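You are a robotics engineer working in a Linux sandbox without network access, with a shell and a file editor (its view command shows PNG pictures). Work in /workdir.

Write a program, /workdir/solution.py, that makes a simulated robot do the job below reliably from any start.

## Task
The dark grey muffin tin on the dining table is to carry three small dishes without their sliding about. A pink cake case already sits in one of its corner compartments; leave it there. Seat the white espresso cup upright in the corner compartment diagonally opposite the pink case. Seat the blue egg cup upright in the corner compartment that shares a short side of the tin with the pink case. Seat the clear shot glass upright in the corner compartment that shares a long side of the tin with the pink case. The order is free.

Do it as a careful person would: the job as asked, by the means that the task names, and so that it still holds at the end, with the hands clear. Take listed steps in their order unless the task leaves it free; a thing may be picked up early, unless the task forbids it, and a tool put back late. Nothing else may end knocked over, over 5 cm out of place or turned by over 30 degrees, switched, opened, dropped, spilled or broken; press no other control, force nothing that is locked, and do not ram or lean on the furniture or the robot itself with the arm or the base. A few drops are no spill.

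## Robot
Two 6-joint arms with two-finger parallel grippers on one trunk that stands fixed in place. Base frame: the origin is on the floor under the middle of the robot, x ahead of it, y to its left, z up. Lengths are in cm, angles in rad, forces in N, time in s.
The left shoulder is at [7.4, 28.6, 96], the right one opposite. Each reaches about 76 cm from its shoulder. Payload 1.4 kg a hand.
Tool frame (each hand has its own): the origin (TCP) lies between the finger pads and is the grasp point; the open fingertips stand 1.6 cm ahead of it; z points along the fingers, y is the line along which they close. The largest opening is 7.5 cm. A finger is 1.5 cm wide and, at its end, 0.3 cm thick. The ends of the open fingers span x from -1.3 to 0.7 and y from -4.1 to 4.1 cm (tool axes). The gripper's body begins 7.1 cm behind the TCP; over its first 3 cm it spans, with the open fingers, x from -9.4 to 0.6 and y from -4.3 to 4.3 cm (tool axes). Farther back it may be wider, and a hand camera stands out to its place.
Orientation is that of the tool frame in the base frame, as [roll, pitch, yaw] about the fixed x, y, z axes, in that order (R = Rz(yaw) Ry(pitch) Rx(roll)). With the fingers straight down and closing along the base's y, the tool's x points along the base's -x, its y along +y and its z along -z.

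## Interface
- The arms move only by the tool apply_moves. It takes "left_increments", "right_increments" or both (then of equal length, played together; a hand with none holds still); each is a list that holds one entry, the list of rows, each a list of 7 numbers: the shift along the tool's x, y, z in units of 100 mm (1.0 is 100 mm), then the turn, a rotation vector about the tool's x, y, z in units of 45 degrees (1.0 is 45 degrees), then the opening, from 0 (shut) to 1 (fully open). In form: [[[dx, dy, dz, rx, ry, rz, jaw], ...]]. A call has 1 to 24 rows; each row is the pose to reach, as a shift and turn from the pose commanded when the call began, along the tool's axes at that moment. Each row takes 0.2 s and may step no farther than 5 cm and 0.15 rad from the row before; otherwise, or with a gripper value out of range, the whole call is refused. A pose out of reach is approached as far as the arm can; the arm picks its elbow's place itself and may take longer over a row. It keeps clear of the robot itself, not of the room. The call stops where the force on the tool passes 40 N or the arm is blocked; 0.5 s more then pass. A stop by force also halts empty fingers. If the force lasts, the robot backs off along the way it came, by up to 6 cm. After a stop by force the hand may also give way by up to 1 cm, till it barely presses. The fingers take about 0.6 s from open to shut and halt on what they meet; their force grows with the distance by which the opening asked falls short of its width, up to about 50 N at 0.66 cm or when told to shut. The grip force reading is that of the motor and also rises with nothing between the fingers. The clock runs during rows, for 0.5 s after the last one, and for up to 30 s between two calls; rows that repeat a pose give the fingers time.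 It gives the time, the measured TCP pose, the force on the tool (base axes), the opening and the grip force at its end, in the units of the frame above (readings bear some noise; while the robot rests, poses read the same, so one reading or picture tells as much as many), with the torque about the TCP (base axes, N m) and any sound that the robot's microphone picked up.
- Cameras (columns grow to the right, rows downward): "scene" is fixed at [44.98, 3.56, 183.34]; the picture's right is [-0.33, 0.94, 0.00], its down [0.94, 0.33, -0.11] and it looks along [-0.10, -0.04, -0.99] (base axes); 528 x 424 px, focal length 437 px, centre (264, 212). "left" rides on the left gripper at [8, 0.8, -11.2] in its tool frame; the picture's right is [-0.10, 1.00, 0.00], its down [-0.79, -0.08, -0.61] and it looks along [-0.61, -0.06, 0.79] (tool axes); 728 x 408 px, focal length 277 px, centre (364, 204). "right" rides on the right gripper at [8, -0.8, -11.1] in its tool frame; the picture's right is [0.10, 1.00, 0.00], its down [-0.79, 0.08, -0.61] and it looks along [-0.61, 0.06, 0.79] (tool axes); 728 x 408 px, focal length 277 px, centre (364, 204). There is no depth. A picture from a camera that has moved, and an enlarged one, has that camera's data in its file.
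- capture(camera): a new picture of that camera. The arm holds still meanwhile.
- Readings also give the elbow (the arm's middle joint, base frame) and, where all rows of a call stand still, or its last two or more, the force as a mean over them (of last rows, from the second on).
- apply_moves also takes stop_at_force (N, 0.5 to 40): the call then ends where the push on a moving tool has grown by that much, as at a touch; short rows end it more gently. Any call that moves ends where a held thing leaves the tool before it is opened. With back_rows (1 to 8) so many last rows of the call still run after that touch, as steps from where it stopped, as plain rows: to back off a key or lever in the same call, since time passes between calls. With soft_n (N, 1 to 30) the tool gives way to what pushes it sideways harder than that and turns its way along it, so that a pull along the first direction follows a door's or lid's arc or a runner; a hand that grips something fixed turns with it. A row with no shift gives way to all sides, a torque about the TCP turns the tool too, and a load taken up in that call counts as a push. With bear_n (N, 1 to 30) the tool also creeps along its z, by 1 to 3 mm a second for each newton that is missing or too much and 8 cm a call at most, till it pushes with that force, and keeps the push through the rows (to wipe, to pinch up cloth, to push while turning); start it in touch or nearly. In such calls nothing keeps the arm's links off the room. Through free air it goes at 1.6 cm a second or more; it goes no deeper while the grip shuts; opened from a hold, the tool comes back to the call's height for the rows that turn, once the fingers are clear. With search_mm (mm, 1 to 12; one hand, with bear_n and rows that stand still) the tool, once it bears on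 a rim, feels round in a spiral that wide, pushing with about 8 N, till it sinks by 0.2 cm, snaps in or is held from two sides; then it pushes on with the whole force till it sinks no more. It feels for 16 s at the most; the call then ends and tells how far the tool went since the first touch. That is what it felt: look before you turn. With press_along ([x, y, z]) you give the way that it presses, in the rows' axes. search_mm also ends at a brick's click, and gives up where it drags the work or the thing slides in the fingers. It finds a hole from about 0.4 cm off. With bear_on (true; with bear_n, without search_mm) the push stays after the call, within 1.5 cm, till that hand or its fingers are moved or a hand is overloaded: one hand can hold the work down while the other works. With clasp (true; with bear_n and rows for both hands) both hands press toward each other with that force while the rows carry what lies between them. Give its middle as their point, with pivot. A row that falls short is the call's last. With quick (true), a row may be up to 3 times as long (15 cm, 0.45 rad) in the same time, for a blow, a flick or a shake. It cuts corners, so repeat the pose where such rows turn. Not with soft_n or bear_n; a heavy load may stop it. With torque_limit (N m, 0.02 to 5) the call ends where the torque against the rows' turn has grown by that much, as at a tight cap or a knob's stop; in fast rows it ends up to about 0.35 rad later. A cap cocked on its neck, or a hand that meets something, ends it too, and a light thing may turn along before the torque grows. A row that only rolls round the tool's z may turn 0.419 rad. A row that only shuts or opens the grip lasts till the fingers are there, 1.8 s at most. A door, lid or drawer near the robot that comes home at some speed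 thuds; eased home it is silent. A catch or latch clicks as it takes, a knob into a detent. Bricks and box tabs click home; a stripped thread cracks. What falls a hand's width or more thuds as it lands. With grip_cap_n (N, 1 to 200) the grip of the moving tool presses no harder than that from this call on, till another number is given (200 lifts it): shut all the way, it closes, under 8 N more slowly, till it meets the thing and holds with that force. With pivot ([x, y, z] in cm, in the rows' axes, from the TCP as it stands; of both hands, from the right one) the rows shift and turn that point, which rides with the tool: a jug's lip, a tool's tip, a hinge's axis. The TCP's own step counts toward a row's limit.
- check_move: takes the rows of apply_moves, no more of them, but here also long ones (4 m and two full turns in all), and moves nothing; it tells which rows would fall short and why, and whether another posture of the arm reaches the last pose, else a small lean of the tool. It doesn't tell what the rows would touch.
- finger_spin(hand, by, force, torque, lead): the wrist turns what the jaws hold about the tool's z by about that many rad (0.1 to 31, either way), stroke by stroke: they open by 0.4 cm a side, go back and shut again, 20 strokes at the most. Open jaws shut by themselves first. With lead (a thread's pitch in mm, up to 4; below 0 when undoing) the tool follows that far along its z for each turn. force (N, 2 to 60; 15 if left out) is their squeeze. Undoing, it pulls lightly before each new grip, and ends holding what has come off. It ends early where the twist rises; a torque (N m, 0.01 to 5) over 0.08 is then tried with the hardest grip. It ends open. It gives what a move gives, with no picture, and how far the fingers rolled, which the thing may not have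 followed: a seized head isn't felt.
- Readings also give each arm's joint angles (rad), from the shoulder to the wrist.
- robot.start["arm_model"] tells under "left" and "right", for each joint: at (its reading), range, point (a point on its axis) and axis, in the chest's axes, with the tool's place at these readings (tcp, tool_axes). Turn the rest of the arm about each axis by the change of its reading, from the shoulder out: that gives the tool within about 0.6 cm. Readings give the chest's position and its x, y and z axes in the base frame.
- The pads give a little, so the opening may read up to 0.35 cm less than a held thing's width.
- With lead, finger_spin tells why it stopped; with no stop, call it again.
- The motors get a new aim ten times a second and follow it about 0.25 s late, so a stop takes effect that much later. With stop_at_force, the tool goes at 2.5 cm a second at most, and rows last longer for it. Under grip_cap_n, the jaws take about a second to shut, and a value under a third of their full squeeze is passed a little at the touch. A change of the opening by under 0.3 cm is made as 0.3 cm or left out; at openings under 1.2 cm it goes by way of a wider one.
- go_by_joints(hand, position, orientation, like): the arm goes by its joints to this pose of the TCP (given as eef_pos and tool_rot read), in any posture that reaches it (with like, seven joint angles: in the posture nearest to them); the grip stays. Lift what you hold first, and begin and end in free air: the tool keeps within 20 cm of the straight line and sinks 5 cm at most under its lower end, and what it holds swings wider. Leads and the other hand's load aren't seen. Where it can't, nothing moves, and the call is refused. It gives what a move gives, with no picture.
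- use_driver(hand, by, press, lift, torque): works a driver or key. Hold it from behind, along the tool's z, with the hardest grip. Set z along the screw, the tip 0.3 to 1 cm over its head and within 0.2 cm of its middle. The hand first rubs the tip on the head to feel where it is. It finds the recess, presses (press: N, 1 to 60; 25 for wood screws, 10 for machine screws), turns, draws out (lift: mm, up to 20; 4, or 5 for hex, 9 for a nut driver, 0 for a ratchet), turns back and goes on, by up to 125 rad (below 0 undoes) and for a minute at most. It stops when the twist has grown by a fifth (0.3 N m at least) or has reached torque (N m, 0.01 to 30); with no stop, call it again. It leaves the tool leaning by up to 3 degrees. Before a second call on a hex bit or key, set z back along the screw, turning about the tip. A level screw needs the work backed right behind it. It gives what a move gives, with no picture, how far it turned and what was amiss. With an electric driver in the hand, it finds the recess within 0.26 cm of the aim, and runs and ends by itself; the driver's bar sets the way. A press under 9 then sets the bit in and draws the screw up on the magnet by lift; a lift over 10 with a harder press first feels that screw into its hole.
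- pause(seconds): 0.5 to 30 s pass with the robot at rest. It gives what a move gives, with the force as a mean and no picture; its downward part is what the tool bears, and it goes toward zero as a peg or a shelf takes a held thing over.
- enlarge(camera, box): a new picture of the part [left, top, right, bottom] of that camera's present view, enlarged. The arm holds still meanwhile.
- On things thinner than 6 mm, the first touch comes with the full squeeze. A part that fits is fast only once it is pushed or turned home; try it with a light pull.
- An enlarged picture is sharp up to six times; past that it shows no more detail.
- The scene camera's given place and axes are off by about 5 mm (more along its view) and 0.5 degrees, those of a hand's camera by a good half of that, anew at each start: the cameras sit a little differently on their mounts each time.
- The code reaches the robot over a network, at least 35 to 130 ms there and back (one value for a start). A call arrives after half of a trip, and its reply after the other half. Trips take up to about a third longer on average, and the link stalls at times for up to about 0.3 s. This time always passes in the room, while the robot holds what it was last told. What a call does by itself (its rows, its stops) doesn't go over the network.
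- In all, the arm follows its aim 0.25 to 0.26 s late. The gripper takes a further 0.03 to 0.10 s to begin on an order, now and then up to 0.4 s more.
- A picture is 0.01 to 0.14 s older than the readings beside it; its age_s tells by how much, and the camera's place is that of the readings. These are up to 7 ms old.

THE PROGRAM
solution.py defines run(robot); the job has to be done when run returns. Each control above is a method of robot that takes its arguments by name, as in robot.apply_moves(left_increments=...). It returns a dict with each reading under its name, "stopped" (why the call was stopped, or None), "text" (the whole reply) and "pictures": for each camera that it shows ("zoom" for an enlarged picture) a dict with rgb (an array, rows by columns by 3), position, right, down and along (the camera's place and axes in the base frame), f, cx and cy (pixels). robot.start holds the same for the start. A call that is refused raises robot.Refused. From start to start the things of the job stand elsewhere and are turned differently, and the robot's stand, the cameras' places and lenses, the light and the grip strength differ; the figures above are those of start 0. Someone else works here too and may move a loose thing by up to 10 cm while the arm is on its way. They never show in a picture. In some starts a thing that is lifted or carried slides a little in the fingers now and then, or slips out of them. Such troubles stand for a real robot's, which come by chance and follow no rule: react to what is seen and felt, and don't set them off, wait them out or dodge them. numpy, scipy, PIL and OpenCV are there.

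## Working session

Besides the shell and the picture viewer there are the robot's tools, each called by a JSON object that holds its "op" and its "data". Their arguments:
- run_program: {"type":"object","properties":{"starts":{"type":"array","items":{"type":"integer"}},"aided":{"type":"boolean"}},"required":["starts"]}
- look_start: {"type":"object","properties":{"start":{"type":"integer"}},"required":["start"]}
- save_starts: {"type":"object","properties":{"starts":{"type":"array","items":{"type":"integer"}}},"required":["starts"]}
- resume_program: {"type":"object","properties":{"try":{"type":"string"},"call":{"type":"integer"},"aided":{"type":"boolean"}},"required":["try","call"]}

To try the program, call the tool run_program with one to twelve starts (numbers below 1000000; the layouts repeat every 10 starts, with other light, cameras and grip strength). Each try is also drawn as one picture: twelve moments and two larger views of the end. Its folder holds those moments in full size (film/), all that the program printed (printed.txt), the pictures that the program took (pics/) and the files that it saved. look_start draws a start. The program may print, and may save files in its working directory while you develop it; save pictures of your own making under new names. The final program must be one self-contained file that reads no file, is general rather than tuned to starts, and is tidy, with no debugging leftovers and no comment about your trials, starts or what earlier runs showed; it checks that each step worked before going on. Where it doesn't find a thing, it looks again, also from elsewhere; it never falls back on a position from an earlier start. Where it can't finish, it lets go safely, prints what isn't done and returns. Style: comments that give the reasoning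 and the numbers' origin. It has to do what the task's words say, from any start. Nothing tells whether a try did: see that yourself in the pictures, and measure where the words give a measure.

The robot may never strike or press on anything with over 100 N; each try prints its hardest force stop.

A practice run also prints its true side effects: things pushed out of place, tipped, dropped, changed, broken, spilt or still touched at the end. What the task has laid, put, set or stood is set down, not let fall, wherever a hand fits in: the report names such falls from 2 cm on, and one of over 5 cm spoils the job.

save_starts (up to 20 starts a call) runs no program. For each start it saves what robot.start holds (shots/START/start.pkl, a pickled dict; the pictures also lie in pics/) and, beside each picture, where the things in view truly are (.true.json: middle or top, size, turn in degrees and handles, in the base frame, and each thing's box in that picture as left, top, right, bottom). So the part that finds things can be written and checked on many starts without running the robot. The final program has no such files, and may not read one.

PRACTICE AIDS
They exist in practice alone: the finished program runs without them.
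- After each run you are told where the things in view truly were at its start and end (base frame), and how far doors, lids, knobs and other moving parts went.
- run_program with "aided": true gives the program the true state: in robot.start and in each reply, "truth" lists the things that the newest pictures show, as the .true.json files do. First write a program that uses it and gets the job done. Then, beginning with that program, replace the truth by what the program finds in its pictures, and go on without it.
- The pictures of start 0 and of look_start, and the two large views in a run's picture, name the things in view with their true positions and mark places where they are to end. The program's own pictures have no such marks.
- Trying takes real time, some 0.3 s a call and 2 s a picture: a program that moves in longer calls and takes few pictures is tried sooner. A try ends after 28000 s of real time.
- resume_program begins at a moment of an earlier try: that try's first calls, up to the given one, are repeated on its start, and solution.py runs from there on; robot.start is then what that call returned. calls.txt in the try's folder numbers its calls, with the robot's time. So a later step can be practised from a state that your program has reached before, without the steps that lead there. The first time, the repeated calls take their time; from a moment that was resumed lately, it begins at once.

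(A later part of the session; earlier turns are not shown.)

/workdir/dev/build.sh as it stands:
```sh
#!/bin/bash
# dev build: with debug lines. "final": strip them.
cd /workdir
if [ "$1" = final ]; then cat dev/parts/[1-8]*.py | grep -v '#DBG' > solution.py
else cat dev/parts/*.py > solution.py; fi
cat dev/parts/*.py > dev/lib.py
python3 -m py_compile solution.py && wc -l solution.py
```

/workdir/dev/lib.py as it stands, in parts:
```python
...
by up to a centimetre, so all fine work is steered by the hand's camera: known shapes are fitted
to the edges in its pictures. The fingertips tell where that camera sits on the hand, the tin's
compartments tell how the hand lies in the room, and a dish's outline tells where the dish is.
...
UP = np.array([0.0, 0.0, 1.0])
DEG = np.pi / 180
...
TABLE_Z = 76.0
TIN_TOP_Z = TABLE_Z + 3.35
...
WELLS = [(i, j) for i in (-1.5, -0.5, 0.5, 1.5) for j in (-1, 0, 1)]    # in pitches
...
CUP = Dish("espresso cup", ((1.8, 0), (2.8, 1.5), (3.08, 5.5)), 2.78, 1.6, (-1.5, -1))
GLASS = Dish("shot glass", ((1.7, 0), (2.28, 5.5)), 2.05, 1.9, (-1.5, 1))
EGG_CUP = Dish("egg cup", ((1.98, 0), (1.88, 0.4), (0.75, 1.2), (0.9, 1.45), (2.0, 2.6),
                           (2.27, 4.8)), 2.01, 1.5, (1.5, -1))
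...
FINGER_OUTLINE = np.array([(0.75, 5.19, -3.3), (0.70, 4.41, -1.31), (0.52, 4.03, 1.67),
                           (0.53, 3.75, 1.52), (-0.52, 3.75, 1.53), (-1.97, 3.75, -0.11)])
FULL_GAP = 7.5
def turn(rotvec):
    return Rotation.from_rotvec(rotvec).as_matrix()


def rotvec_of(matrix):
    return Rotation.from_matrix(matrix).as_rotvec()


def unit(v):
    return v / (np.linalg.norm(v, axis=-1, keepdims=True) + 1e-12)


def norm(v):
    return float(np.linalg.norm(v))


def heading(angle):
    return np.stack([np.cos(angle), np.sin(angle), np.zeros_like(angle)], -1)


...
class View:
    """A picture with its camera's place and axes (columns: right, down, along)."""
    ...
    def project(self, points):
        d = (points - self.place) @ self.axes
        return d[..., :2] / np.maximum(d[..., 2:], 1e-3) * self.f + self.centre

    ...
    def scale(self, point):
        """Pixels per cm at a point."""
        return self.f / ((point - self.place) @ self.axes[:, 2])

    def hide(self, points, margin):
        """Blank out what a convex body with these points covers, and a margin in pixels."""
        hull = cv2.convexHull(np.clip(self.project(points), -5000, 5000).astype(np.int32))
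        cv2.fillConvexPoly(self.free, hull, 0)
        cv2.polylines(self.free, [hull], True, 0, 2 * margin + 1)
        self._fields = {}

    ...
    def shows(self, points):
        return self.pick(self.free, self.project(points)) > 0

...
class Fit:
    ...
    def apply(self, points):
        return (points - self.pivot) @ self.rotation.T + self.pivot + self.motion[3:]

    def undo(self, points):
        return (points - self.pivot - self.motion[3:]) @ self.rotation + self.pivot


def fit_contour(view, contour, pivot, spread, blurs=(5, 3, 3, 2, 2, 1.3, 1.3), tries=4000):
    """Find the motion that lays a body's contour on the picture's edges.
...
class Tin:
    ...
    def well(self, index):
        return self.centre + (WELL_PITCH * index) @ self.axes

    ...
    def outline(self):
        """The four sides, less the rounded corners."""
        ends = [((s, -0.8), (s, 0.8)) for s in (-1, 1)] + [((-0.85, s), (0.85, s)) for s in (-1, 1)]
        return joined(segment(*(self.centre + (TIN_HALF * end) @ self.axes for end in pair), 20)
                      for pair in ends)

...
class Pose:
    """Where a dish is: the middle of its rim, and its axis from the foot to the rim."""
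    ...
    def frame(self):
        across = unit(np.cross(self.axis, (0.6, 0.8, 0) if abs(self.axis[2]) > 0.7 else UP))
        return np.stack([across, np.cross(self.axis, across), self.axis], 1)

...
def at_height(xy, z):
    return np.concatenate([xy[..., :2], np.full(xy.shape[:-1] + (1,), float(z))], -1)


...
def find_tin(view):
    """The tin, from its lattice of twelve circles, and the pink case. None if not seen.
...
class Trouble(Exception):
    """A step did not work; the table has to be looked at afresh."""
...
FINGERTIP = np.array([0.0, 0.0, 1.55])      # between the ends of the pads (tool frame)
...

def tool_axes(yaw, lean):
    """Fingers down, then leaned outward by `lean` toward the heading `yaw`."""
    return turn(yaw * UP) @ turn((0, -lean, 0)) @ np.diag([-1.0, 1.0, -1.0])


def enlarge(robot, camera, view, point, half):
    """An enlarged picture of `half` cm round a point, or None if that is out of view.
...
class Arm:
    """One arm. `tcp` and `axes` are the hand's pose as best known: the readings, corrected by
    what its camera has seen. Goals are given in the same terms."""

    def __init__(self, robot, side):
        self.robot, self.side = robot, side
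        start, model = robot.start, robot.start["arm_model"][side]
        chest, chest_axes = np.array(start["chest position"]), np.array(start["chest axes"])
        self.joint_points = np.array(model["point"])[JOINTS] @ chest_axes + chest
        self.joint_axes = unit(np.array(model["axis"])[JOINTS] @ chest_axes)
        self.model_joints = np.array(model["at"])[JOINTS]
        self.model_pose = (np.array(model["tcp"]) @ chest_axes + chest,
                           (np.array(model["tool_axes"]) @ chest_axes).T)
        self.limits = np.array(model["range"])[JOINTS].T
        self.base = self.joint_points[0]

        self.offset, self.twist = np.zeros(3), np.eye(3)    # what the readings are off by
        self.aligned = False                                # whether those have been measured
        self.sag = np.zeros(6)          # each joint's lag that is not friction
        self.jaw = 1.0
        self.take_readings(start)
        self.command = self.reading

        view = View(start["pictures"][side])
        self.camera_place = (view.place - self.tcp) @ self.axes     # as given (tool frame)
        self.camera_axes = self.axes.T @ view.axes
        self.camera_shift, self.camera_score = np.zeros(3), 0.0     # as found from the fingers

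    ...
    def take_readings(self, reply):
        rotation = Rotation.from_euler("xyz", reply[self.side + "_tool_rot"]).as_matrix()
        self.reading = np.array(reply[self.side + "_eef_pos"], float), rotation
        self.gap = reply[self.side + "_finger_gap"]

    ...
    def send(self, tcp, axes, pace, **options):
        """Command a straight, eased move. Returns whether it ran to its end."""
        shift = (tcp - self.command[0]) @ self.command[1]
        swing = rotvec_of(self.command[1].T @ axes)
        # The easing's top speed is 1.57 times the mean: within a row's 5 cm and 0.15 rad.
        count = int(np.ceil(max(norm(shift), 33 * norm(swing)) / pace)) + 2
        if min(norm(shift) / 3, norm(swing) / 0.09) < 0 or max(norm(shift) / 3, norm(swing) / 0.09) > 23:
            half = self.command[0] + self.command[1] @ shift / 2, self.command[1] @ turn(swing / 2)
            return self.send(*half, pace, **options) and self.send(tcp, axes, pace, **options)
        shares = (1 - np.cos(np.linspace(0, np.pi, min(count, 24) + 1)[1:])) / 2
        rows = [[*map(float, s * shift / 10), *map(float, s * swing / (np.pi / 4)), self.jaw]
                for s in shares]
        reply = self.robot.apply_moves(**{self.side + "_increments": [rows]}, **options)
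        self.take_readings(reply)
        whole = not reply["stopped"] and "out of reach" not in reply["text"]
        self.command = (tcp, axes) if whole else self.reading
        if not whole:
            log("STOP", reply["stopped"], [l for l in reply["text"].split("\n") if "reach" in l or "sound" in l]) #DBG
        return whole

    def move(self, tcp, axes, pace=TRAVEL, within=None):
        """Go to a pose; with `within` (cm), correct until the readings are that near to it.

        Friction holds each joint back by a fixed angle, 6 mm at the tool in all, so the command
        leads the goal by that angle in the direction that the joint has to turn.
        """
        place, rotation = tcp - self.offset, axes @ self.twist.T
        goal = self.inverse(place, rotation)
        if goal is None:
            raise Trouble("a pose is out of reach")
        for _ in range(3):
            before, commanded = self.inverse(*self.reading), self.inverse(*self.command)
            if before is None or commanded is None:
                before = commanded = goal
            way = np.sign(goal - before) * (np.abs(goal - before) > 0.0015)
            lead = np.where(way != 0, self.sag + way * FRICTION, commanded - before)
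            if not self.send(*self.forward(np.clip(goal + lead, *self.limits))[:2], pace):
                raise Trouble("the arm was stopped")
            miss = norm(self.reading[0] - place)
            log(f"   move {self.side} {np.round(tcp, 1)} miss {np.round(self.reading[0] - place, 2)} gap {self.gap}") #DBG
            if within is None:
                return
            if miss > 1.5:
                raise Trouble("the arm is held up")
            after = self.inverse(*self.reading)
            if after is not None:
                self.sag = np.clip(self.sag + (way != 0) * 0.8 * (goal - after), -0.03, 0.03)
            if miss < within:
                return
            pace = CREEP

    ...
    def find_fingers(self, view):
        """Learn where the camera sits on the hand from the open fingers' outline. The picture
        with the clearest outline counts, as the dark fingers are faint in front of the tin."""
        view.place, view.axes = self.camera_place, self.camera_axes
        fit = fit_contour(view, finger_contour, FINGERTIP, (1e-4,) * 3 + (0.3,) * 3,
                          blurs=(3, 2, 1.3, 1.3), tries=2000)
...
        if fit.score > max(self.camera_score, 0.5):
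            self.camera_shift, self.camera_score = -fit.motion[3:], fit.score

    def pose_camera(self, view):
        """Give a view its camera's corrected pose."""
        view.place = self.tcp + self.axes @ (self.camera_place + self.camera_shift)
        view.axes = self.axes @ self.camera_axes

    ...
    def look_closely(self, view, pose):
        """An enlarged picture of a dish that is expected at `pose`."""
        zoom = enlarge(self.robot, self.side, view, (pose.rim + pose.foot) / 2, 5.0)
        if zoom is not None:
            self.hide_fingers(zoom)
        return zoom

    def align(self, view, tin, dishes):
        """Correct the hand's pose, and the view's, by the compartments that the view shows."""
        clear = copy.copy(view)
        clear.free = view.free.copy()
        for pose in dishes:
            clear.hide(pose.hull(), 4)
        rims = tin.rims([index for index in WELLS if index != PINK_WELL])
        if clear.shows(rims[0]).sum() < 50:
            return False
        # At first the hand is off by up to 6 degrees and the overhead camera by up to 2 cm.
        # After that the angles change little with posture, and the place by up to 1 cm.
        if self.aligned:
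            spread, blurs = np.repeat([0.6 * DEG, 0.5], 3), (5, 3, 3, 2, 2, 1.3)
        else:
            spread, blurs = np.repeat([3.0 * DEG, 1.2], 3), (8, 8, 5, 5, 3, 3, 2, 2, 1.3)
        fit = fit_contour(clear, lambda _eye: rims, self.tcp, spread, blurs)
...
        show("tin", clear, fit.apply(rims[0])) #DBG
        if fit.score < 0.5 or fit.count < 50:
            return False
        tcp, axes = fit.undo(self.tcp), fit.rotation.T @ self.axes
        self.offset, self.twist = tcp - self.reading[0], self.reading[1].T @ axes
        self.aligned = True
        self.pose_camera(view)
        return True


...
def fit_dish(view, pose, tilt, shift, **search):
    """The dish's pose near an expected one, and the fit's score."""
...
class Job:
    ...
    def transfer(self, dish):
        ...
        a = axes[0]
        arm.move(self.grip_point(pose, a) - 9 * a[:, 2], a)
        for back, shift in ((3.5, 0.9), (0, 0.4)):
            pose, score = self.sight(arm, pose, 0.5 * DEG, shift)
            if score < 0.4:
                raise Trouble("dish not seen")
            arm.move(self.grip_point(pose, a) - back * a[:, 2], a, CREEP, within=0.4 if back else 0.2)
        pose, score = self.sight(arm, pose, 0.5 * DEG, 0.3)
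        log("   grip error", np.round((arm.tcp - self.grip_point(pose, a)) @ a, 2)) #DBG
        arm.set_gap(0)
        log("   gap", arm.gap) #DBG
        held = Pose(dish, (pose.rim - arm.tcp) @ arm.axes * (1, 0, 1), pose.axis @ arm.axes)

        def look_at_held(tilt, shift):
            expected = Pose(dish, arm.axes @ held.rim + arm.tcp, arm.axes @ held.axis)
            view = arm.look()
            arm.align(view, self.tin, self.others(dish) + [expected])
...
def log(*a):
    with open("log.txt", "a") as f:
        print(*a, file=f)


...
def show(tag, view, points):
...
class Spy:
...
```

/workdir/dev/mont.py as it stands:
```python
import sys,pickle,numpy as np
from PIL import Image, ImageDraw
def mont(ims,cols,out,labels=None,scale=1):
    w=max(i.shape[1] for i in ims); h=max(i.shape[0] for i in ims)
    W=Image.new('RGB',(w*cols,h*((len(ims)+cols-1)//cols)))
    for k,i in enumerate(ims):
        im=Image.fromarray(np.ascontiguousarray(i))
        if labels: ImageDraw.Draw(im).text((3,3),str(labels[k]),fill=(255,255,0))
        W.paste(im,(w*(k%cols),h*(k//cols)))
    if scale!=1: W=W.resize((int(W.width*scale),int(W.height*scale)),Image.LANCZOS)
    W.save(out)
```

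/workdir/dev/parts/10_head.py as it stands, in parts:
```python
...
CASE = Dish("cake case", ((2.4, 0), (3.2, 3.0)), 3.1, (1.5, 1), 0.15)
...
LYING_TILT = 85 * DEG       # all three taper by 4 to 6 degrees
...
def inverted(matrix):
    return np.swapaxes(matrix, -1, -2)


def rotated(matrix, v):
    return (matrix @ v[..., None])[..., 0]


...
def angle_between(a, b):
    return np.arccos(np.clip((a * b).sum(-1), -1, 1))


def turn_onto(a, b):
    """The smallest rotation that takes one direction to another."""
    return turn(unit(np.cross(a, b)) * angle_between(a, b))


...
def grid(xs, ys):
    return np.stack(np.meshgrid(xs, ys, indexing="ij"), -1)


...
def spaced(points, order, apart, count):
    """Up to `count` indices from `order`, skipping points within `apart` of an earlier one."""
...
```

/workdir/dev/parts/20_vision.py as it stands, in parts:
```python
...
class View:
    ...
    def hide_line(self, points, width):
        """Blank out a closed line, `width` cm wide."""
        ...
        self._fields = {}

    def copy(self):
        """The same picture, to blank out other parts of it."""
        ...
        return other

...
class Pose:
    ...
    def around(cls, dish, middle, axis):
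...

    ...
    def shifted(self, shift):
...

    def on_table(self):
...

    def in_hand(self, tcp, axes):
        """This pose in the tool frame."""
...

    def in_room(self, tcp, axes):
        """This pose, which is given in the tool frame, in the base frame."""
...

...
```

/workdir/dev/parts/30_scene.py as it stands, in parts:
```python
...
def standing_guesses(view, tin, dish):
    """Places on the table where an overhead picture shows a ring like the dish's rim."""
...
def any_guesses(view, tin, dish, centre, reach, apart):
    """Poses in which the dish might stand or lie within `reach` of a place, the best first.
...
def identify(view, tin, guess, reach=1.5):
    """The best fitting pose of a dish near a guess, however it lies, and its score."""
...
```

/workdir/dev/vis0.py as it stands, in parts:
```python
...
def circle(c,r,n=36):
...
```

```bash
cd /workdir; cat > dev/parts/35_room.py <<'E'
# ------------------------------------------------------------------------ what is on the table

CLUTTER_TOP_Z = TABLE_Z + 13    # one picture tells no height, so take that of a fruit bowl


class Room:
    """The tin, the dishes and the rest of the table, as of one overhead picture."""

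    def __init__(self, overhead, tin):
        self.overhead, self.tin = overhead, tin
        self.poses = {CASE: tin.seat(CASE)}
        self.to_clutter = self.to_rough = None      # distances in the picture, in cm

    def others(self, dish):
        return [pose for pose in self.poses.values() if pose.dish is not dish]

    def is_seated(self, pose, tilt, height):
        """Whether a dish stands in its own well. The floor leaves it 0.8 cm of play."""
        off = pose.foot - self.tin.seat(pose.dish).foot
        return pose.tilt < tilt and norm(off[:2]) < 1.3 and abs(off[2]) < height

    def settled(self, pose):
        """A pose made exact, if it is near to one in which the dish rests on the table."""
        tilt = min((0, LYING_TILT, np.pi), key=lambda rest: abs(rest - pose.tilt))
        if (self.tin.distance(pose.middle) < 1 or abs(tilt - pose.tilt) > 8 * DEG
                or abs(pose.bottom - TABLE_Z) > 1.2):
            return pose
        axis = np.sin(tilt) * unit(at_height(pose.axis, 0)) + np.cos(tilt) * UP
        return Pose(pose.dish, pose.rim, axis).on_table()

    def blank(self, view, dish):
        """A copy of a view without the edges of the tin and of the other dishes."""
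        if view is None:
            return None
        view = view.copy()
        for index in WELLS:
            view.hide_line(self.tin.rims([index])[0], 0.2)
        view.hide_line(self.tin.corners(), 0.2)
        for pose in self.others(dish):
            view.hide(pose.hull(), 3)
        return view

    def clearance(self, points, dish):
        """Distance from the table, the tin and the dishes other than this one."""
        return np.min([points[..., 2] - TABLE_Z, self.tin.clearance(points),
                       *(pose.clearance(points) for pose in self.others(dish))], 0)

    def map_clutter(self):
        """Mark what else is on the table: strong edges that belong to nothing known."""
        view, corners = self.overhead.copy(), self.tin.corners()
        # Only the table behind the tin's front is certain to be table.
        front = corners[:, 0].min() + 3
        view.hide(at_height(grid((0, front), (-120, 120)).reshape(-1, 2), TABLE_Z), 0)
        known = view.free == 0
        view.hide(np.vstack([corners, at_height(corners, TABLE_Z)]), 5)
        for pose in self.poses.values():
            view.hide(pose.hull(), 7)
        slope = np.sqrt(sum((cv2.Sobel(view.log, -1, *order) / 8) ** 2
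                            for order in ((1, 0), (0, 1))).max(2))
        # Wires and fruit change by over 7 % a pixel, the hem of a cloth and shadows by less.
        clutter = (slope > 0.07) & (view.free > 0)
        # The floor beside the table is a third darker than its top.
        light = view.log.mean(2)
        beside = np.abs(self.tin.distance(at_height(PLACES, 0)) - 6) < 2
        samples = at_height(PLACES[beside & (PLACES[:, 0] > front)], TABLE_Z)
        dark = (light < np.median(view.pick(light, view.project(samples))) - 0.3) & (view.free > 0)
        self.to_clutter, self.to_rough = (
            cv2.distanceTransform(np.uint8(~mask), cv2.DIST_L2, 5) / view.scale(self.tin.centre)
            for mask in (clutter, clutter | dark | known))
        show_map(self) #DBG

    def clutter_clearance(self, points):
        aside = self.overhead.pick(self.to_clutter, self.overhead.project(points))
        return np.maximum(aside, points[..., 2] - CLUTTER_TOP_Z)

    def free_spots(self, dish, base):
        """Bare places on the table within an arm's easy reach, near to the dish's seat."""
        places = at_height(PLACES, TABLE_Z)
        bare = self.overhead.pick(self.to_rough, self.overhead.project(places))
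        space = np.min([bare + 2, self.tin.distance(places),
                        *(pose.clearance(places + UP) for pose in self.others(dish))], 0)
        # The hand can lean every way only at about 40 cm from the arm's base.
        cost = (np.abs(norm((places - base)[:, :2]) - 40) + 1.5 * np.maximum(11 - space, 0)
                + 0.1 * norm(places - self.tin.well(dish.well)))
        order = np.argsort(cost)
        return places[spaced(places, order[(space[order] > 6) & (cost[order] < 25)], 8.0, 2)]


E
cat > dev/parts/40_arm.py <<'E'
# ------------------------------------------------------------------------------------ the arms

JOINTS = [0, 1, 3, 4, 5, 6]     # the third of the seven readings is no joint
# How far each joint stays behind its command after a slow move, either way (measured).
FRICTION = np.array([0.0038, 0.0105, 0.0090, 0.0070, 0.0062, 0.0055])
GRIP_N = 20         # some twenty times a dish's weight, and far from harming china or glass
TRAVEL, CARRY, CREEP = 2.7, 1.3, 0.7        # mean cm a row
TURN_CM = 33        # a row may go 5 cm or 0.15 rad, so a radian counts as this many cm

# The hand as balls (x, y, z, radius in the tool frame), from overhead pictures of it. A finger
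# is a flat wedge with a heel that stands far out; its y counts from its gripping face.
FINGER_BALLS = np.array([
    (-0.35, 0.15, 1.4, 0.2), (0.35, 0.15, 1.4, 0.2), (-1.1, 0.2, 0.5, 0.25), (0.4, 0.25, 0.2, 0.3),
    (-1.9, 0.25, -0.4, 0.3), (0.3, 0.35, -1.2, 0.4), (-3.0, 0.35, -1.5, 0.45),
    (-4.3, 0.5, -2.7, 0.6), (0.1, 0.6, -2.8, 0.7), (-6.3, 0.9, -4.4, 1.0), (-8.7, 1.1, -5.2, 1.1),
    (-3.0, 1.1, -5.0, 1.2), (-0.3, 1.1, -5.2, 1.2)])
BODY_BALLS = np.array([
    (-8.0, 0, -7.5, 2.0), (-1.0, 0, -7.0, 1.8), (-4.5, 0, -8.0, 3.2), (-4.5, 0, -12.0, 3.4),
    (-4.5, 0, -16.6, 4.8), (2.0, 0, -12.0, 0.8), (5.0, 0, -12.0, 0.8), (8.0, 0, -12.0, 2.0)])


def hand_balls(gap):
    """Middles and radii of the hand's balls. The radii include a margin that grows with the
    distance from the fingertips, as the camera watches only those."""
    finger = FINGER_BALLS + (0, gap / 2, 0, 0)
    balls = np.vstack([finger, finger * (1, -1, 1, 1), BODY_BALLS])
    return balls[:, :3], balls[:, 3] + 0.1 + 0.05 * norm((balls[:, :3] - FINGERTIP)[:, ::2])


def tool_axes(yaw, lean):
    """Fingers down, then leaned outward by `lean` toward the heading `yaw`."""
    return turn(yaw * UP) @ turn((0, -lean, 0)) @ np.diag([-1.0, 1.0, -1.0])


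class Arm:
    """One arm. `tcp` and `axes` are the hand's pose as best known: the readings, corrected by
    what its camera has seen. Goals are given in the same terms."""

    def __init__(self, robot, side):
        self.robot, self.side = robot, side
        start, model = robot.start, robot.start["arm_model"][side]
        chest, chest_axes = np.array(start["chest position"]), np.array(start["chest axes"])
        self.joint_points = np.array(model["point"])[JOINTS] @ chest_axes + chest
        self.joint_axes = unit(np.array(model["axis"])[JOINTS] @ chest_axes)
        self.model_joints = np.array(model["at"])[JOINTS]
        self.model_pose = (np.array(model["tcp"]) @ chest_axes + chest,
                           turn(rotvec_of((np.array(model["tool_axes"]) @ chest_axes).T)))
        self.limits = np.array(model["range"])[JOINTS].T
        self.base = self.joint_points[0]

        self.offset, self.twist = np.zeros(3), np.eye(3)    # what the readings are off by
        self.aligned = False                                # whether those have been measured
        self.friction, self.sag = FRICTION, np.zeros(6)     # each joint's lag
        self.jaw = 1.0
        self.take_readings(start)
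        self.command = self.reading

        view = View(start["pictures"][side])
        self.camera_place = (view.place - self.tcp) @ self.axes     # as given (tool frame)
        self.camera_axes = self.axes.T @ view.axes
        self.camera_shift, self.camera_score = np.zeros(3), 0.0     # as found from the fingers

    # -- state

    def take_readings(self, reply):
        rotation = Rotation.from_euler("xyz", reply[self.side + "_tool_rot"]).as_matrix()
        self.reading = np.array(reply[self.side + "_eef_pos"], float), rotation
        self.gap = reply[self.side + "_finger_gap"]

    @property
    def tcp(self):
        return self.reading[0] + self.offset

    @property
    def axes(self):
        return self.reading[1] @ self.twist

    def bearing(self, point):
        return np.arctan2(point[..., 1] - self.base[1], point[..., 0] - self.base[0])

    # -- kinematics, for one pose or for many at once

    def forward(self, joints):
        """The place and axes that the readings give at these joint angles, and the Jacobian."""
        rotation, shift, lines = np.eye(3), np.zeros(3), []
        for point, axis, angle in zip(self.joint_points, self.joint_axes,
                                      (joints - self.model_joints).T):
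            point, axis = rotation @ point + shift, rotation @ axis
            lines.append((point, axis))
            step = turn(axis * angle[..., None])
            rotation, shift = step @ rotation, rotated(step, shift - point) + point
        tcp = rotation @ self.model_pose[0] + shift
        columns = [np.concatenate(np.broadcast_arrays(np.cross(axis, tcp - point), axis), -1)
                   for point, axis in lines]
        return tcp, rotation @ self.model_pose[1], np.stack(columns, -1)

    def inverse(self, tcp, axes):
        """Joint angles (elbow up) that give these readings; NaN where there are none."""
        joints = np.zeros(tcp.shape[:-1] + (6,)) + (0.0, 0.6, 1.7, 0.7, np.pi / 2, 0.0)
        joints[..., 0] = self.bearing(tcp)
        roll = joints[..., 0] - np.arctan2(-axes[..., 0, 1], axes[..., 1, 1])
        joints[..., 5] = (roll + np.pi) % (2 * np.pi) - np.pi
        for _ in range(12):
            joints = np.clip(joints, *self.limits)
            at, at_axes, jacobian = self.forward(joints)
            error = np.concatenate([tcp - at, rotvec_of(axes @ inverted(at_axes))], -1)
            step = np.linalg.solve(inverted(jacobian) @ jacobian + 1e-4 * np.eye(6),
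                                   inverted(jacobian) @ error[..., None])[..., 0]
            joints = joints + step / np.maximum(1, np.abs(step).max(-1, keepdims=True) / 0.4)
        return np.where(np.abs(error).max(-1, keepdims=True) < 1e-3, joints, np.nan)

    def joints_for(self, tcp, axes):
        return self.inverse(tcp - self.offset, axes @ self.twist.T)

    def pose_at(self, joints):
        tcp, axes, _ = self.forward(joints)
        return tcp + self.offset, axes @ self.twist

    def is_easy(self, joints):
        """Whether a posture leaves room for corrections. The elbow is straight at 0.24."""
        inside = (joints > self.limits[0] + 0.1) & (joints < self.limits[1] - 0.1)
        return inside.all(-1) & (joints[..., 2] > 0.7)

    # -- moving

    def play(self, rows):
        """Play rows; a call that ends early is a trouble."""
        reply = self.robot.apply_moves(**{self.side + "_increments": [rows]}, grip_cap_n=GRIP_N)
        self.take_readings(reply)
        if reply["stopped"] or "out of reach" in reply["text"]:
            self.command = self.reading
            raise Trouble(reply["stopped"] or "a pose is out of reach")

    def send(self, path, pace):
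        """Command a smooth move through poses that are given as readings."""
        places, rotations = (np.array(part) for part in zip(self.command, *path))
        swings = norm(rotvec_of(inverted(rotations[:-1]) @ rotations[1:]))
        steps = np.maximum(norm(np.diff(places, axis=0)), TURN_CM * swings)
        marks = np.append(0, np.cumsum(steps + 1e-6))
        slerp = Slerp(marks, Rotation.from_matrix(rotations))
        # A call has up to 24 rows. It eases in and out, so its top speed is 1.57 times the mean.
        calls = int(np.ceil(marks[-1] / pace / 22))
        count = int(np.ceil(marks[-1] / pace / calls)) + 2
        ease = (1 - np.cos(np.linspace(0, np.pi, count + 1)[1:])) / 2
        for call in range(calls):
            at = np.minimum((call + ease) / calls, 1) * marks[-1]
            place = np.stack([np.interp(at, marks, column) for column in places.T], 1)
            rotation = slerp(at).as_matrix()
            start, axes = self.command
            self.play(np.column_stack([(place - start) @ axes / 10,
                                       rotvec_of(axes.T @ rotation) / (np.pi / 4),
                                       np.full(count, self.jaw)]).tolist())
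            self.command = place[-1], rotation[-1]

    def move(self, tcp, axes, pace=TRAVEL, within=None, via=()):
        """Go to a pose, straight or `via` others. With `within` (cm), correct until the
        readings are that near to it.

        Friction holds each joint back by a fixed angle, 6 mm at the tool in all, so the command
        leads the goal by that angle in the direction that the joint has to turn.
        """
        goal = self.joints_for(tcp, axes)
        if np.isnan(goal).any():
            raise Trouble("a pose is out of reach")
        via = [(place - self.offset, rotation @ self.twist.T) for place, rotation in via]
        for _ in range(3):
            before, commanded = self.inverse(*self.reading), self.inverse(*self.command)
            way = np.nan_to_num(np.sign(goal - before) * (np.abs(goal - before) > 0.0015))
            lead = np.where(way != 0, self.sag + way * self.friction,
                            np.nan_to_num(commanded - before))
            self.send([*via, self.forward(np.clip(goal + lead, *self.limits))[:2]], pace)
            miss = norm(self.tcp - tcp)
            log(f"   move {self.side} {np.round(tcp, 1)} miss {np.round(self.tcp - tcp, 2)} gap {self.gap}") #DBG
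            if within is None:
                return
            if miss > 1.5:
                raise Trouble("the arm is held up")
            # What a joint falls short by may be sag or friction; each takes half the blame.
            short = 0.45 * np.nan_to_num(goal - self.inverse(*self.reading))
            self.sag = np.clip(self.sag + (way != 0) * short, -0.02, 0.02)
            self.friction = np.clip(self.friction + way * short, 0.3 * FRICTION, 1.5 * FRICTION)
            if miss < within:
                return
            via, pace = [], CREEP

    def relax(self):
        """Take back the push on whatever the hand has met."""
        joints = self.inverse(*self.reading) + self.sag
        self.send([self.reading if np.isnan(joints).any() else self.forward(joints)[:2]], CREEP)

    def set_gap(self, gap):
        self.jaw = float(np.clip(gap / FULL_GAP, 0, 1))
        self.play([[0.0] * 6 + [self.jaw]] * 3)

    # -- seeing

    def find_fingers(self, view):
        """Learn where the camera sits on the hand from the open fingers' outline. The picture
        with the clearest outline counts, as the dark fingers are faint in front of the tin."""
        view.place, view.axes = self.camera_place, self.camera_axes
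        fit = fit_contour(view, finger_contour, FINGERTIP, (1e-4,) * 3 + (0.3,) * 3,
                          (3, 2, 1.3, 1.3), 2000)
        log(f"   fingers {fit.score:.2f} {np.round(-fit.motion[3:], 2)}") #DBG
        if fit.score > max(self.camera_score, 0.5):
            self.camera_shift, self.camera_score = -fit.motion[3:], fit.score

    def pose_camera(self, view):
        """Give a view its camera's corrected pose."""
        view.place = self.tcp + self.axes @ (self.camera_place + self.camera_shift)
        view.axes = self.axes @ self.camera_axes

    def hide_hand(self, view):
        root = [(0.9, 7.2, -5.6), (0.9, 3.75, -5.6), (-6.5, 3.75, -5.2)]
        finger = np.vstack([FINGER_OUTLINE, root]) - (0, (FULL_GAP - self.gap) / 2, 0)
        palm = np.array([(x, y, z) for x in (-9.4, 0.6) for y in (-6, 6) for z in (-5.6, -9)])
        for points in (finger, finger * (1, -1, 1), palm):
            view.hide(points @ self.axes.T + self.tcp, int(view.f / 90))

    def look(self):
        view = View(self.robot.capture(camera=self.side)["pictures"][self.side])
        # The picture brings the newest readings along, in the form of its camera's pose.
        rotation = view.axes @ self.camera_axes.T
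        self.reading = view.place - rotation @ self.camera_place, rotation
        if self.gap > FULL_GAP - 0.1 and self.camera_score < 0.9:
            self.find_fingers(view)
        self.pose_camera(view)
        self.hide_hand(view)
        return view

    def look_closely(self, view, pose):
        """An enlarged picture of a dish that is expected at `pose`."""
        zoom = enlarge(self.robot, self.side, view, pose.middle, 5.5)
        if zoom is not None:
            self.hide_hand(zoom)
        return zoom

    def align(self, view, tin, poses):
        """Correct the hand's pose, and the view's, by the wells that the view shows.
        Returns whether enough of them were seen."""
        clear = view.copy()
        for pose in poses:
            clear.hide(pose.hull(), 4)
        rims = tin.rims([index for index in WELLS if index != CASE.well])
        if clear.shows(rims[0]).sum() < 60:
            return False
        # At first the hand is off by up to 6 degrees and the overhead camera by up to 2 cm.
        # After that the angles change little with posture, and the place by up to 1 cm.
        if self.aligned:
            spread, blurs = np.repeat([0.6 * DEG, 0.5], 3), (5, 3, 3, 2, 2, 1.3)
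        else:
            spread, blurs = np.repeat([3.0 * DEG, 1.2], 3), (8, 8, 5, 5, 3, 3, 2, 2, 1.3)
        fit = fit_contour(clear, lambda _eye: rims, self.tcp, spread, blurs)
        log(f"   align {self.side} {fit.score:.2f} n{fit.count} rot {np.round(fit.motion[:3] / DEG, 1)} shift {np.round(fit.motion[3:], 2)}") #DBG
        show("tin", clear, fit.apply(rims[0])) #DBG
        if fit.score < 0.6 or fit.count < 60:       # a true fit scores 0.8 to 0.9
            return False
        tcp, axes = fit.undo(self.tcp), fit.rotation.T @ self.axes
        self.offset, self.twist = tcp - self.reading[0], self.reading[1].T @ axes
        self.aligned = True
        self.pose_camera(view)
        return True


E
cat > dev/parts/45_plan.py <<'E'
# ------------------------------------------------------------------------------------ planning

ROLLS = np.arange(0, 360, 15) * DEG
PITCHES = np.arange(-180, 180, 5) * DEG
# Kinds of grip: how far below the rim the pads sit, how far the fingertips reach beyond the
# dish's axis, and a cost. The first is the firmest; the short ones fit into a well.
BITES = ((0.7, 1.25, 0.0), (0.25, 1.25, 0.3), (1.5, 1.25, 0.1), (2.6, 1.25, 0.6),
         (0.7, 0.75, 1.2), (1.7, 0.75, 1.2))
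LEAST_SLACK, SLACK = 0.4, 0.75      # between each open finger and the dish
APPROACH = 6.0                      # straight run of the hand along its fingers
CLUTTER_COST = 100.0                # more than any sum of other costs


@dataclass
class Hold:
    """A pose of the hand that has a dish between its fingers."""
    cost: float
    arm: Arm
    grip: Pose          # the dish in the tool frame
    tcp: np.ndarray
    axes: np.ndarray
    gap: float          # as wide as the fingers may open there

    def fitted_to(self, pose):
        """The hand's place and axes for the same grip, if the dish is at `pose`."""
        axes = turn_onto(self.axes @ self.grip.axis, pose.axis) @ self.axes
        return pose.rim - axes @ self.grip.rim, axes


class Planner:
    """Chooses how to grip a dish and where to put it.

    The fingers always close across the dish. A grip is then the fingers' angle to its axis and
    their place along it, and the hand is still free to roll round that axis. One grip has to
    serve at both ends of a move. If none leads to the seat, the dish is stood on the table
    first, and if even that is impossible it is laid down in a handier direction.
    """

    def __init__(self, room, arms, dish):
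        self.room, self.arms, self.dish = room, arms, dish
        axes = -np.stack([np.sin(PITCHES), 0 * PITCHES, np.cos(PITCHES)], 1)
        # The fingers' ends span x from -1.3 to 0.7, so their middle is a little off the TCP.
        self.grips = [Pose(dish, FINGERTIP - (0.2, 0, beyond) + depth * axis, axis)
                      for depth, beyond, _ in BITES for axis in axes]
        self.grip_costs = np.repeat([cost for _, _, cost in BITES], len(axes))
        self._holds, self._stages = {}, [[(room.tin.seat(dish), 0.0)]]

    def holds(self, arm, pose, grips):
        """For each grip, the best way for an arm to hold the dish at `pose`. The cost of one
        that hits something or is out of reach is infinite."""
        frames = inverted(np.array([grip.frame() for grip in grips]))
        axes = (pose.frame() @ turn(ROLLS[:, None] * UP) @ frames[:, None]).reshape(-1, 3, 3)
        tcps = pose.rim - rotated(axes, np.repeat([grip.rim for grip in grips], len(ROLLS), 0))
        costs, spare = np.full(len(axes), np.inf), np.zeros(len(axes))
        lean = angle_between(axes[:, :, 2], -UP)
        keep = np.flatnonzero((lean < 65 * DEG) & (norm(tcps - arm.base) < 76))
        middles, radii = hand_balls(2 * (self.dish.radius + LEAST_SLACK))
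        spare[keep] = np.inf
        for back in (0, 1.5, 3.5, APPROACH):
            balls = tcps[keep, None] + (middles - back * UP) @ inverted(axes[keep])
            room = (self.room.clearance(balls, self.dish) - radii).min(1)
            spare[keep] = np.minimum(spare[keep], room)
            keep = keep[room > 0]
        if len(keep):
            tcp, rotation = tcps[keep], axes[keep]
            joints = arm.joints_for(tcp, rotation)
            easy = arm.is_easy(joints)
            for away in (APPROACH * UP, -APPROACH * rotation[:, :, 2]):
                easy &= arm.joints_for(tcp + away, rotation)[:, 2] > 0.5
            balls = tcp[:, None] + middles @ inverted(rotation)
            cluttered = (self.room.clutter_clearance(balls) < radii + 1).any(1)
            # Each term is 1 where it begins to be awkward: a leaning hand, a slanted grip, a
            # rolled wrist, a stretched elbow and a tight place.
            cost = ((lean[keep] / (45 * DEG)) ** 2 + (rotation[:, 2, 1] / np.sin(25 * DEG)) ** 2
                    + (joints[:, 5] / (100 * DEG)) ** 2
                    + (np.maximum(1.3 - joints[:, 2], 0) / 0.6) ** 2
                    + (np.maximum(0.6 - spare[keep], 0) / 0.6) ** 2 + CLUTTER_COST * cluttered)
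            costs[keep[easy]] = cost[easy]
        gaps = 2 * (self.dish.radius + np.clip(LEAST_SLACK + spare, LEAST_SLACK, SLACK))
        best = costs.reshape(len(grips), -1).argmin(1) + len(ROLLS) * np.arange(len(grips))
        return [Hold(costs[k], arm, grip, tcps[k], axes[k], gaps[k])
                for k, grip in zip(best, grips)]

    def all_holds(self, arm, pose):
        if (arm, pose) not in self._holds:
            self._holds[arm, pose] = self.holds(arm, pose, self.grips)
        return self._holds[arm, pose]

    def link(self, start, goal):
        """The cost of the cheapest move from one pose to another, and its hold at the start."""
        best = np.inf, None
        # A long way from the dish's middle, the grip has to bear a torque when the dish lies.
        lever = max(np.sin(start.tilt), np.sin(goal.tilt)) * np.array(
            [norm(grip.middle - FINGERTIP + UP) for grip in self.grips])
        for arm in self.arms:
            picks = self.all_holds(arm, start)
            costs = self.grip_costs + (lever / 2.5) ** 2 + [hold.cost for hold in picks]
            if np.isfinite(costs).any():
                costs += [hold.cost for hold in self.all_holds(arm, goal)]
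            if costs.min() < best[0]:
                best = costs.min(), picks[costs.argmin()]
        return best

    def stage(self, steps):
        """Poses that are this many moves from the seat, each with the cost of those moves."""
        while len(self._stages) <= steps:
            later = [entry for stage in self._stages for entry in stage]
            axes = [UP] if len(self._stages) == 1 else LYING_AXES[::3]
            poses = [Pose.around(self.dish, spot, axis).on_table() for axis in axes
                     for arm in self.arms for spot in self.room.free_spots(self.dish, arm.base)]
            costs = [min(self.link(pose, goal)[0] + rest for goal, rest in later) for pose in poses]
            self._stages.append([entry for entry in zip(poses, costs) if np.isfinite(entry[1])])
        return self._stages[steps]

    def best_move(self, offer):
        """The goal and the hold of the move that leaves the fewest more to do. offer(goal)
        gives the cost and the hold for going there."""
        best = np.inf, None, None
        for steps in range(3):
            for goal, rest in self.stage(steps):
                cost, hold = offer(goal)
                if cost + rest < best[0]:
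                    best = cost + rest, goal, hold
            if best[0] < CLUTTER_COST:
                break
        if best[1] is None:
            raise Trouble(f"no way to move the {self.dish.name} is within reach")
        log(f"   PLAN stage {steps} cost {best[0]:.1f} goal {np.round(best[1].middle, 1)} tilt {best[1].tilt / DEG:.0f} {best[2].arm.side} grip {np.round(best[2].grip.rim, 1)} pitch {np.arctan2(*-best[2].grip.axis[::2]) / DEG:.0f} z {np.round(best[2].axes[:, 2], 2)} y {np.round(best[2].axes[:, 1], 2)} gap {best[2].gap:.1f}") #DBG
        return best[1:]

    def pick(self, pose):
        """The hold with which to pick the dish up."""
        if not any(np.isfinite(hold.cost) for arm in self.arms
                   for hold in self.all_holds(arm, pose)):
            raise Trouble(f"the fingers cannot get at the {self.dish.name}")
        return self.best_move(lambda goal: self.link(pose, goal))[1]

    def put(self, arm, held):
        """Where to put the dish as it now sits in the hand, and the hold there. Set down with
        a tilt of up to 8 degrees it rights itself, which helps where room is short."""
        tilts = np.array([0, -4, 4, -8, 8]) * DEG
        grips = [Pose.around(self.dish, held.middle, turn((0, tilt, 0)) @ held.axis)
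                 for tilt in tilts]

        def offer(goal):
            holds = self.holds(arm, goal, grips)
            costs = (tilts / (3 * DEG)) ** 2 + [hold.cost for hold in holds]
            return costs.min(), holds[costs.argmin()]

        return self.best_move(offer)


def route(room, arm, tcp, axes, held=None):
    """Poses on the way to a goal, raised just enough to clear everything; so the first may
    lie above the hand, and the last above the goal.

    The joints turn evenly, as that stays within reach however far the hand has to turn. A dish
    is carried low, to keep its fall short if it slips."""
    joints = np.linspace(arm.joints_for(arm.tcp, arm.axes), arm.joints_for(tcp, axes), 30)
    if np.isnan(joints).any():
        raise Trouble("a pose is out of reach")
    places, rotations = arm.pose_at(joints)
    middles, radii = hand_balls(arm.gap)
    if held is not None:
        hull = held.hull()
        middles, radii = np.vstack([middles, hull]), np.append(radii, np.full(len(hull), 0.4))
    radii = radii + (2.5 if held is None else 1.0)      # a moving hand strays from its path
    balls = places[:, None] + middles @ inverted(rotations)
    lowest = (balls[..., 2] - radii).min(1)
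    for level in TABLE_Z + np.arange(0.05, 20, 0.2):
        lift = (np.maximum(np.linspace(*lowest[[0, -1]], len(lowest)), level) - lowest)[:, None]
        lifted = balls + lift[..., None] * UP
        clear = room.clearance(lifted, held and held.dish)
        if held is None:
            clear = np.minimum(clear, room.clutter_clearance(lifted))
        if (clear > radii).all():
            break
    return list(zip(places + lift * UP, rotations))


E
cat > dev/parts/50_job.py <<'E'
# ------------------------------------------------------------------------------------- the job

# The far seat first, so that the hand need not reach over the glass.
DISHES = (CUP, GLASS, EGG_CUP)
# Middles of the squares, 22 cm wide, in which the table is searched for a lost dish.
TILES = at_height(grid((42, 64), (-44, -22, 0, 22, 44)).reshape(-1, 2), TIN_TOP_Z)
ROUNDS = 20         # three if all goes well; a fall costs up to four more
MOST_FAILURES = 5   # with one dish


class Job:
    def __init__(self, robot):
        self.robot = robot
        self.arms = [Arm(robot, "left"), Arm(robot, "right")]
        self.room = None
        self.last_seen = {}         # each dish's latest pose, also in a hand
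        self.seated = set()         # seen from near in their seats, and not moved since
        self.failures = dict.fromkeys(DISHES, 0)

    # -- going places

    def travel(self, arm, tcp, axes, held=None):
        """Go over everything to a pose, or with a dish in hand to a place just above it."""
        path = route(self.room, arm, tcp, axes, held)
        pace = TRAVEL if held is None else CARRY
        if path[0][0][2] > arm.tcp[2] + 1:
            arm.move(*path[0], CARRY)
        arm.move(*path[-1], pace, via=path[1:-1])
        if held is None and path[-1][0][2] > tcp[2] + 1:
            arm.move(tcp, axes, CARRY)

    def park(self, arm, swing=50 * DEG):
        """Take the hand out of the overhead camera's way, at the height where it began."""
        yaw = np.sign(arm.base[1]) * swing
        tcp, axes = at_height(arm.base + 27 * heading(yaw), 98), tool_axes(yaw / 2, 15 * DEG)
        if norm(arm.tcp - tcp) < 3:
            return
        if arm.tcp[2] > 92 or self.room is None:
            arm.move(tcp, axes)
        else:
            self.travel(arm, tcp, axes)

    def face(self, arm, point, distance):
        """Point the open hand at a place from that far away, as steeply as the arm can."""
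        for other in self.arms:
            if other is not arm:
                self.park(other)
        axes = np.array([tool_axes(arm.bearing(point), lean) for lean in np.arange(10, 51, 5) * DEG])
        tcps = point - distance * axes[:, :, 2]
        easy = np.flatnonzero(arm.is_easy(arm.joints_for(tcps, axes)))
        if not len(easy):
            raise Trouble("a place is out of reach")
        self.travel(arm, tcps[easy[0]], axes[easy[0]])

    def align(self, arm):
        """Before an arm's first work, learn over the tin what its readings are off by."""
        tin = self.room.tin
        for nearer, distance in ((4, 14), (7, 18), (10, 13)):
            if arm.aligned:
                return
            self.face(arm, tin.centre - nearer * heading(arm.bearing(tin.centre)), distance)
            arm.align(arm.look(), tin, self.room.poses.values())
        if not arm.aligned:
            raise Trouble(f"the {arm.side} camera does not make out the tin")

    def nearest_arm(self, point):
        arm = min(self.arms, key=lambda arm: norm(point - arm.base))
        self.align(arm)
        return arm

    # -- finding

    def survey(self):
        """Find the tin and the dishes from above, with the hands out of the way."""
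        for swing in np.array([50, 80, 30]) * DEG:
            for arm in self.arms:
                self.park(arm, swing)
            view = View(self.robot.capture(camera="scene")["pictures"]["scene"])
            tin = find_tin(view)
            if tin is not None:
                break
        else:
            raise Trouble("the tin with the pink case is not to be seen")
        log("SURVEY tin", np.round(tin.centre, 2), np.round(tin.axes[0], 3)) #DBG
        room = Room(view, tin)
        # What is found is blanked out for the rest, so the plainest dish comes first.
        for guesses in (self.old_guesses, self.new_guesses):
            for dish in (EGG_CUP, CUP, GLASS):
                if dish not in room.poses:
                    self.check_from_above(room, guesses(room, dish))
        room.map_clutter()
        self.room = room
        self.last_seen.update(room.poses)
        # From above, height and tilt are less sure than the place.
        self.seated = {dish for dish in self.seated if dish in room.poses
                       and room.is_seated(room.poses[dish], 10 * DEG, 1.5)}

    def old_guesses(self, _room, dish):
        return [self.last_seen[dish]] if dish in self.last_seen else []

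    def tiles_for(self, dish):
        """The squares to search: round the dish's last place, then the nearest first."""
        if dish not in self.last_seen:
            return list(TILES)
        last = self.last_seen[dish].middle
        return [at_height(last, TIN_TOP_Z), *TILES[np.argsort(norm(TILES - last))]]

    def new_guesses(self, room, dish):
        """Poses that the overhead camera suggests. They are worked out only as needed."""
        def in_tile(tile):
            zoom = room.blank(enlarge(self.robot, "scene", room.overhead, tile, 15), dish)
            return [] if zoom is None else any_guesses(zoom, room.tin, dish, tile, 11.5, 5.0)[:2]

        tiles = self.tiles_for(dish)
        if dish in self.last_seen:
            yield from in_tile(tiles.pop(0))
        yield from standing_guesses(room.blank(room.overhead, dish), room.tin, dish)[:4]
        for tile in tiles:
            yield from in_tile(tile)

    def check_from_above(self, room, guesses):
        """Try guesses in enlarged pictures; enter the first sure one, or else the best."""
        best = LIKELY
        for guess in guesses:
            zoom = room.blank(enlarge(self.robot, "scene", room.overhead, guess.middle, 7),
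                              guess.dish)
            pose, score = fit_dish(zoom, room.tin, guess, 2 * DEG, (0.5, 0.5, 0.3))
            if score < SURE or guess.tilt > 10 * DEG:
                pose, score = identify(zoom, room.tin, guess)
            if score > best:
                best, room.poses[pose.dish] = score, room.settled(pose)
            if score > SURE:
                return

    def sweep(self, dish):
        """Look for a dish with the hands' cameras where the overhead one shows none."""
        for tile in self.tiles_for(dish):
            try:
                arm = self.nearest_arm(tile)
                self.face(arm, tile, 18)
            except Trouble:
                continue
            view = arm.look()
            arm.align(view, self.room.tin, self.room.poses.values())
            blanked = self.room.blank(view, dish)
            for shift in at_height(grid((-8, 0, 8), (-8, 0, 8)).reshape(-1, 2), 0):
                for guess in any_guesses(blanked, self.room.tin, dish, tile + shift, 4.2, 5.0)[:1]:
                    zoom = self.room.blank(arm.look_closely(view, guess), dish)
                    pose, score = identify(zoom, self.room.tin, guess)
                    if score > SURE:
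                        return self.note(pose)
        raise Trouble(f"the {dish.name} is not to be found")

    def note(self, pose):
        self.room.poses[pose.dish] = self.last_seen[pose.dish] = self.room.settled(pose)
        return self.room.poses[pose.dish]

    def sight(self, arm, pose, tilt, shift):
        """Measure a dish with the hand's camera, near where it is expected. If it does not fit
        well, or `tilt` is None, it is tried every way round."""
        view = arm.look()
        arm.align(view, self.room.tin, [*self.room.others(pose.dish), pose])
        zoom = self.room.blank(arm.look_closely(view, pose), pose.dish)
        found = fit_dish(zoom, self.room.tin, pose, tilt or 8 * DEG, shift)
        if tilt is None or found[1] < LIKELY:
            found = max(found, identify(zoom, self.room.tin, pose, 2.0), key=lambda f: f[1])
        if found[1] < LIKELY:
            raise Trouble(f"the {pose.dish.name} is not where it was")
        return found[0]

    # -- handling

    def advance(self, dish):
        """Bring a dish one move nearer to its seat, or see that it is there."""
        log("ADVANCE", dish.name) #DBG
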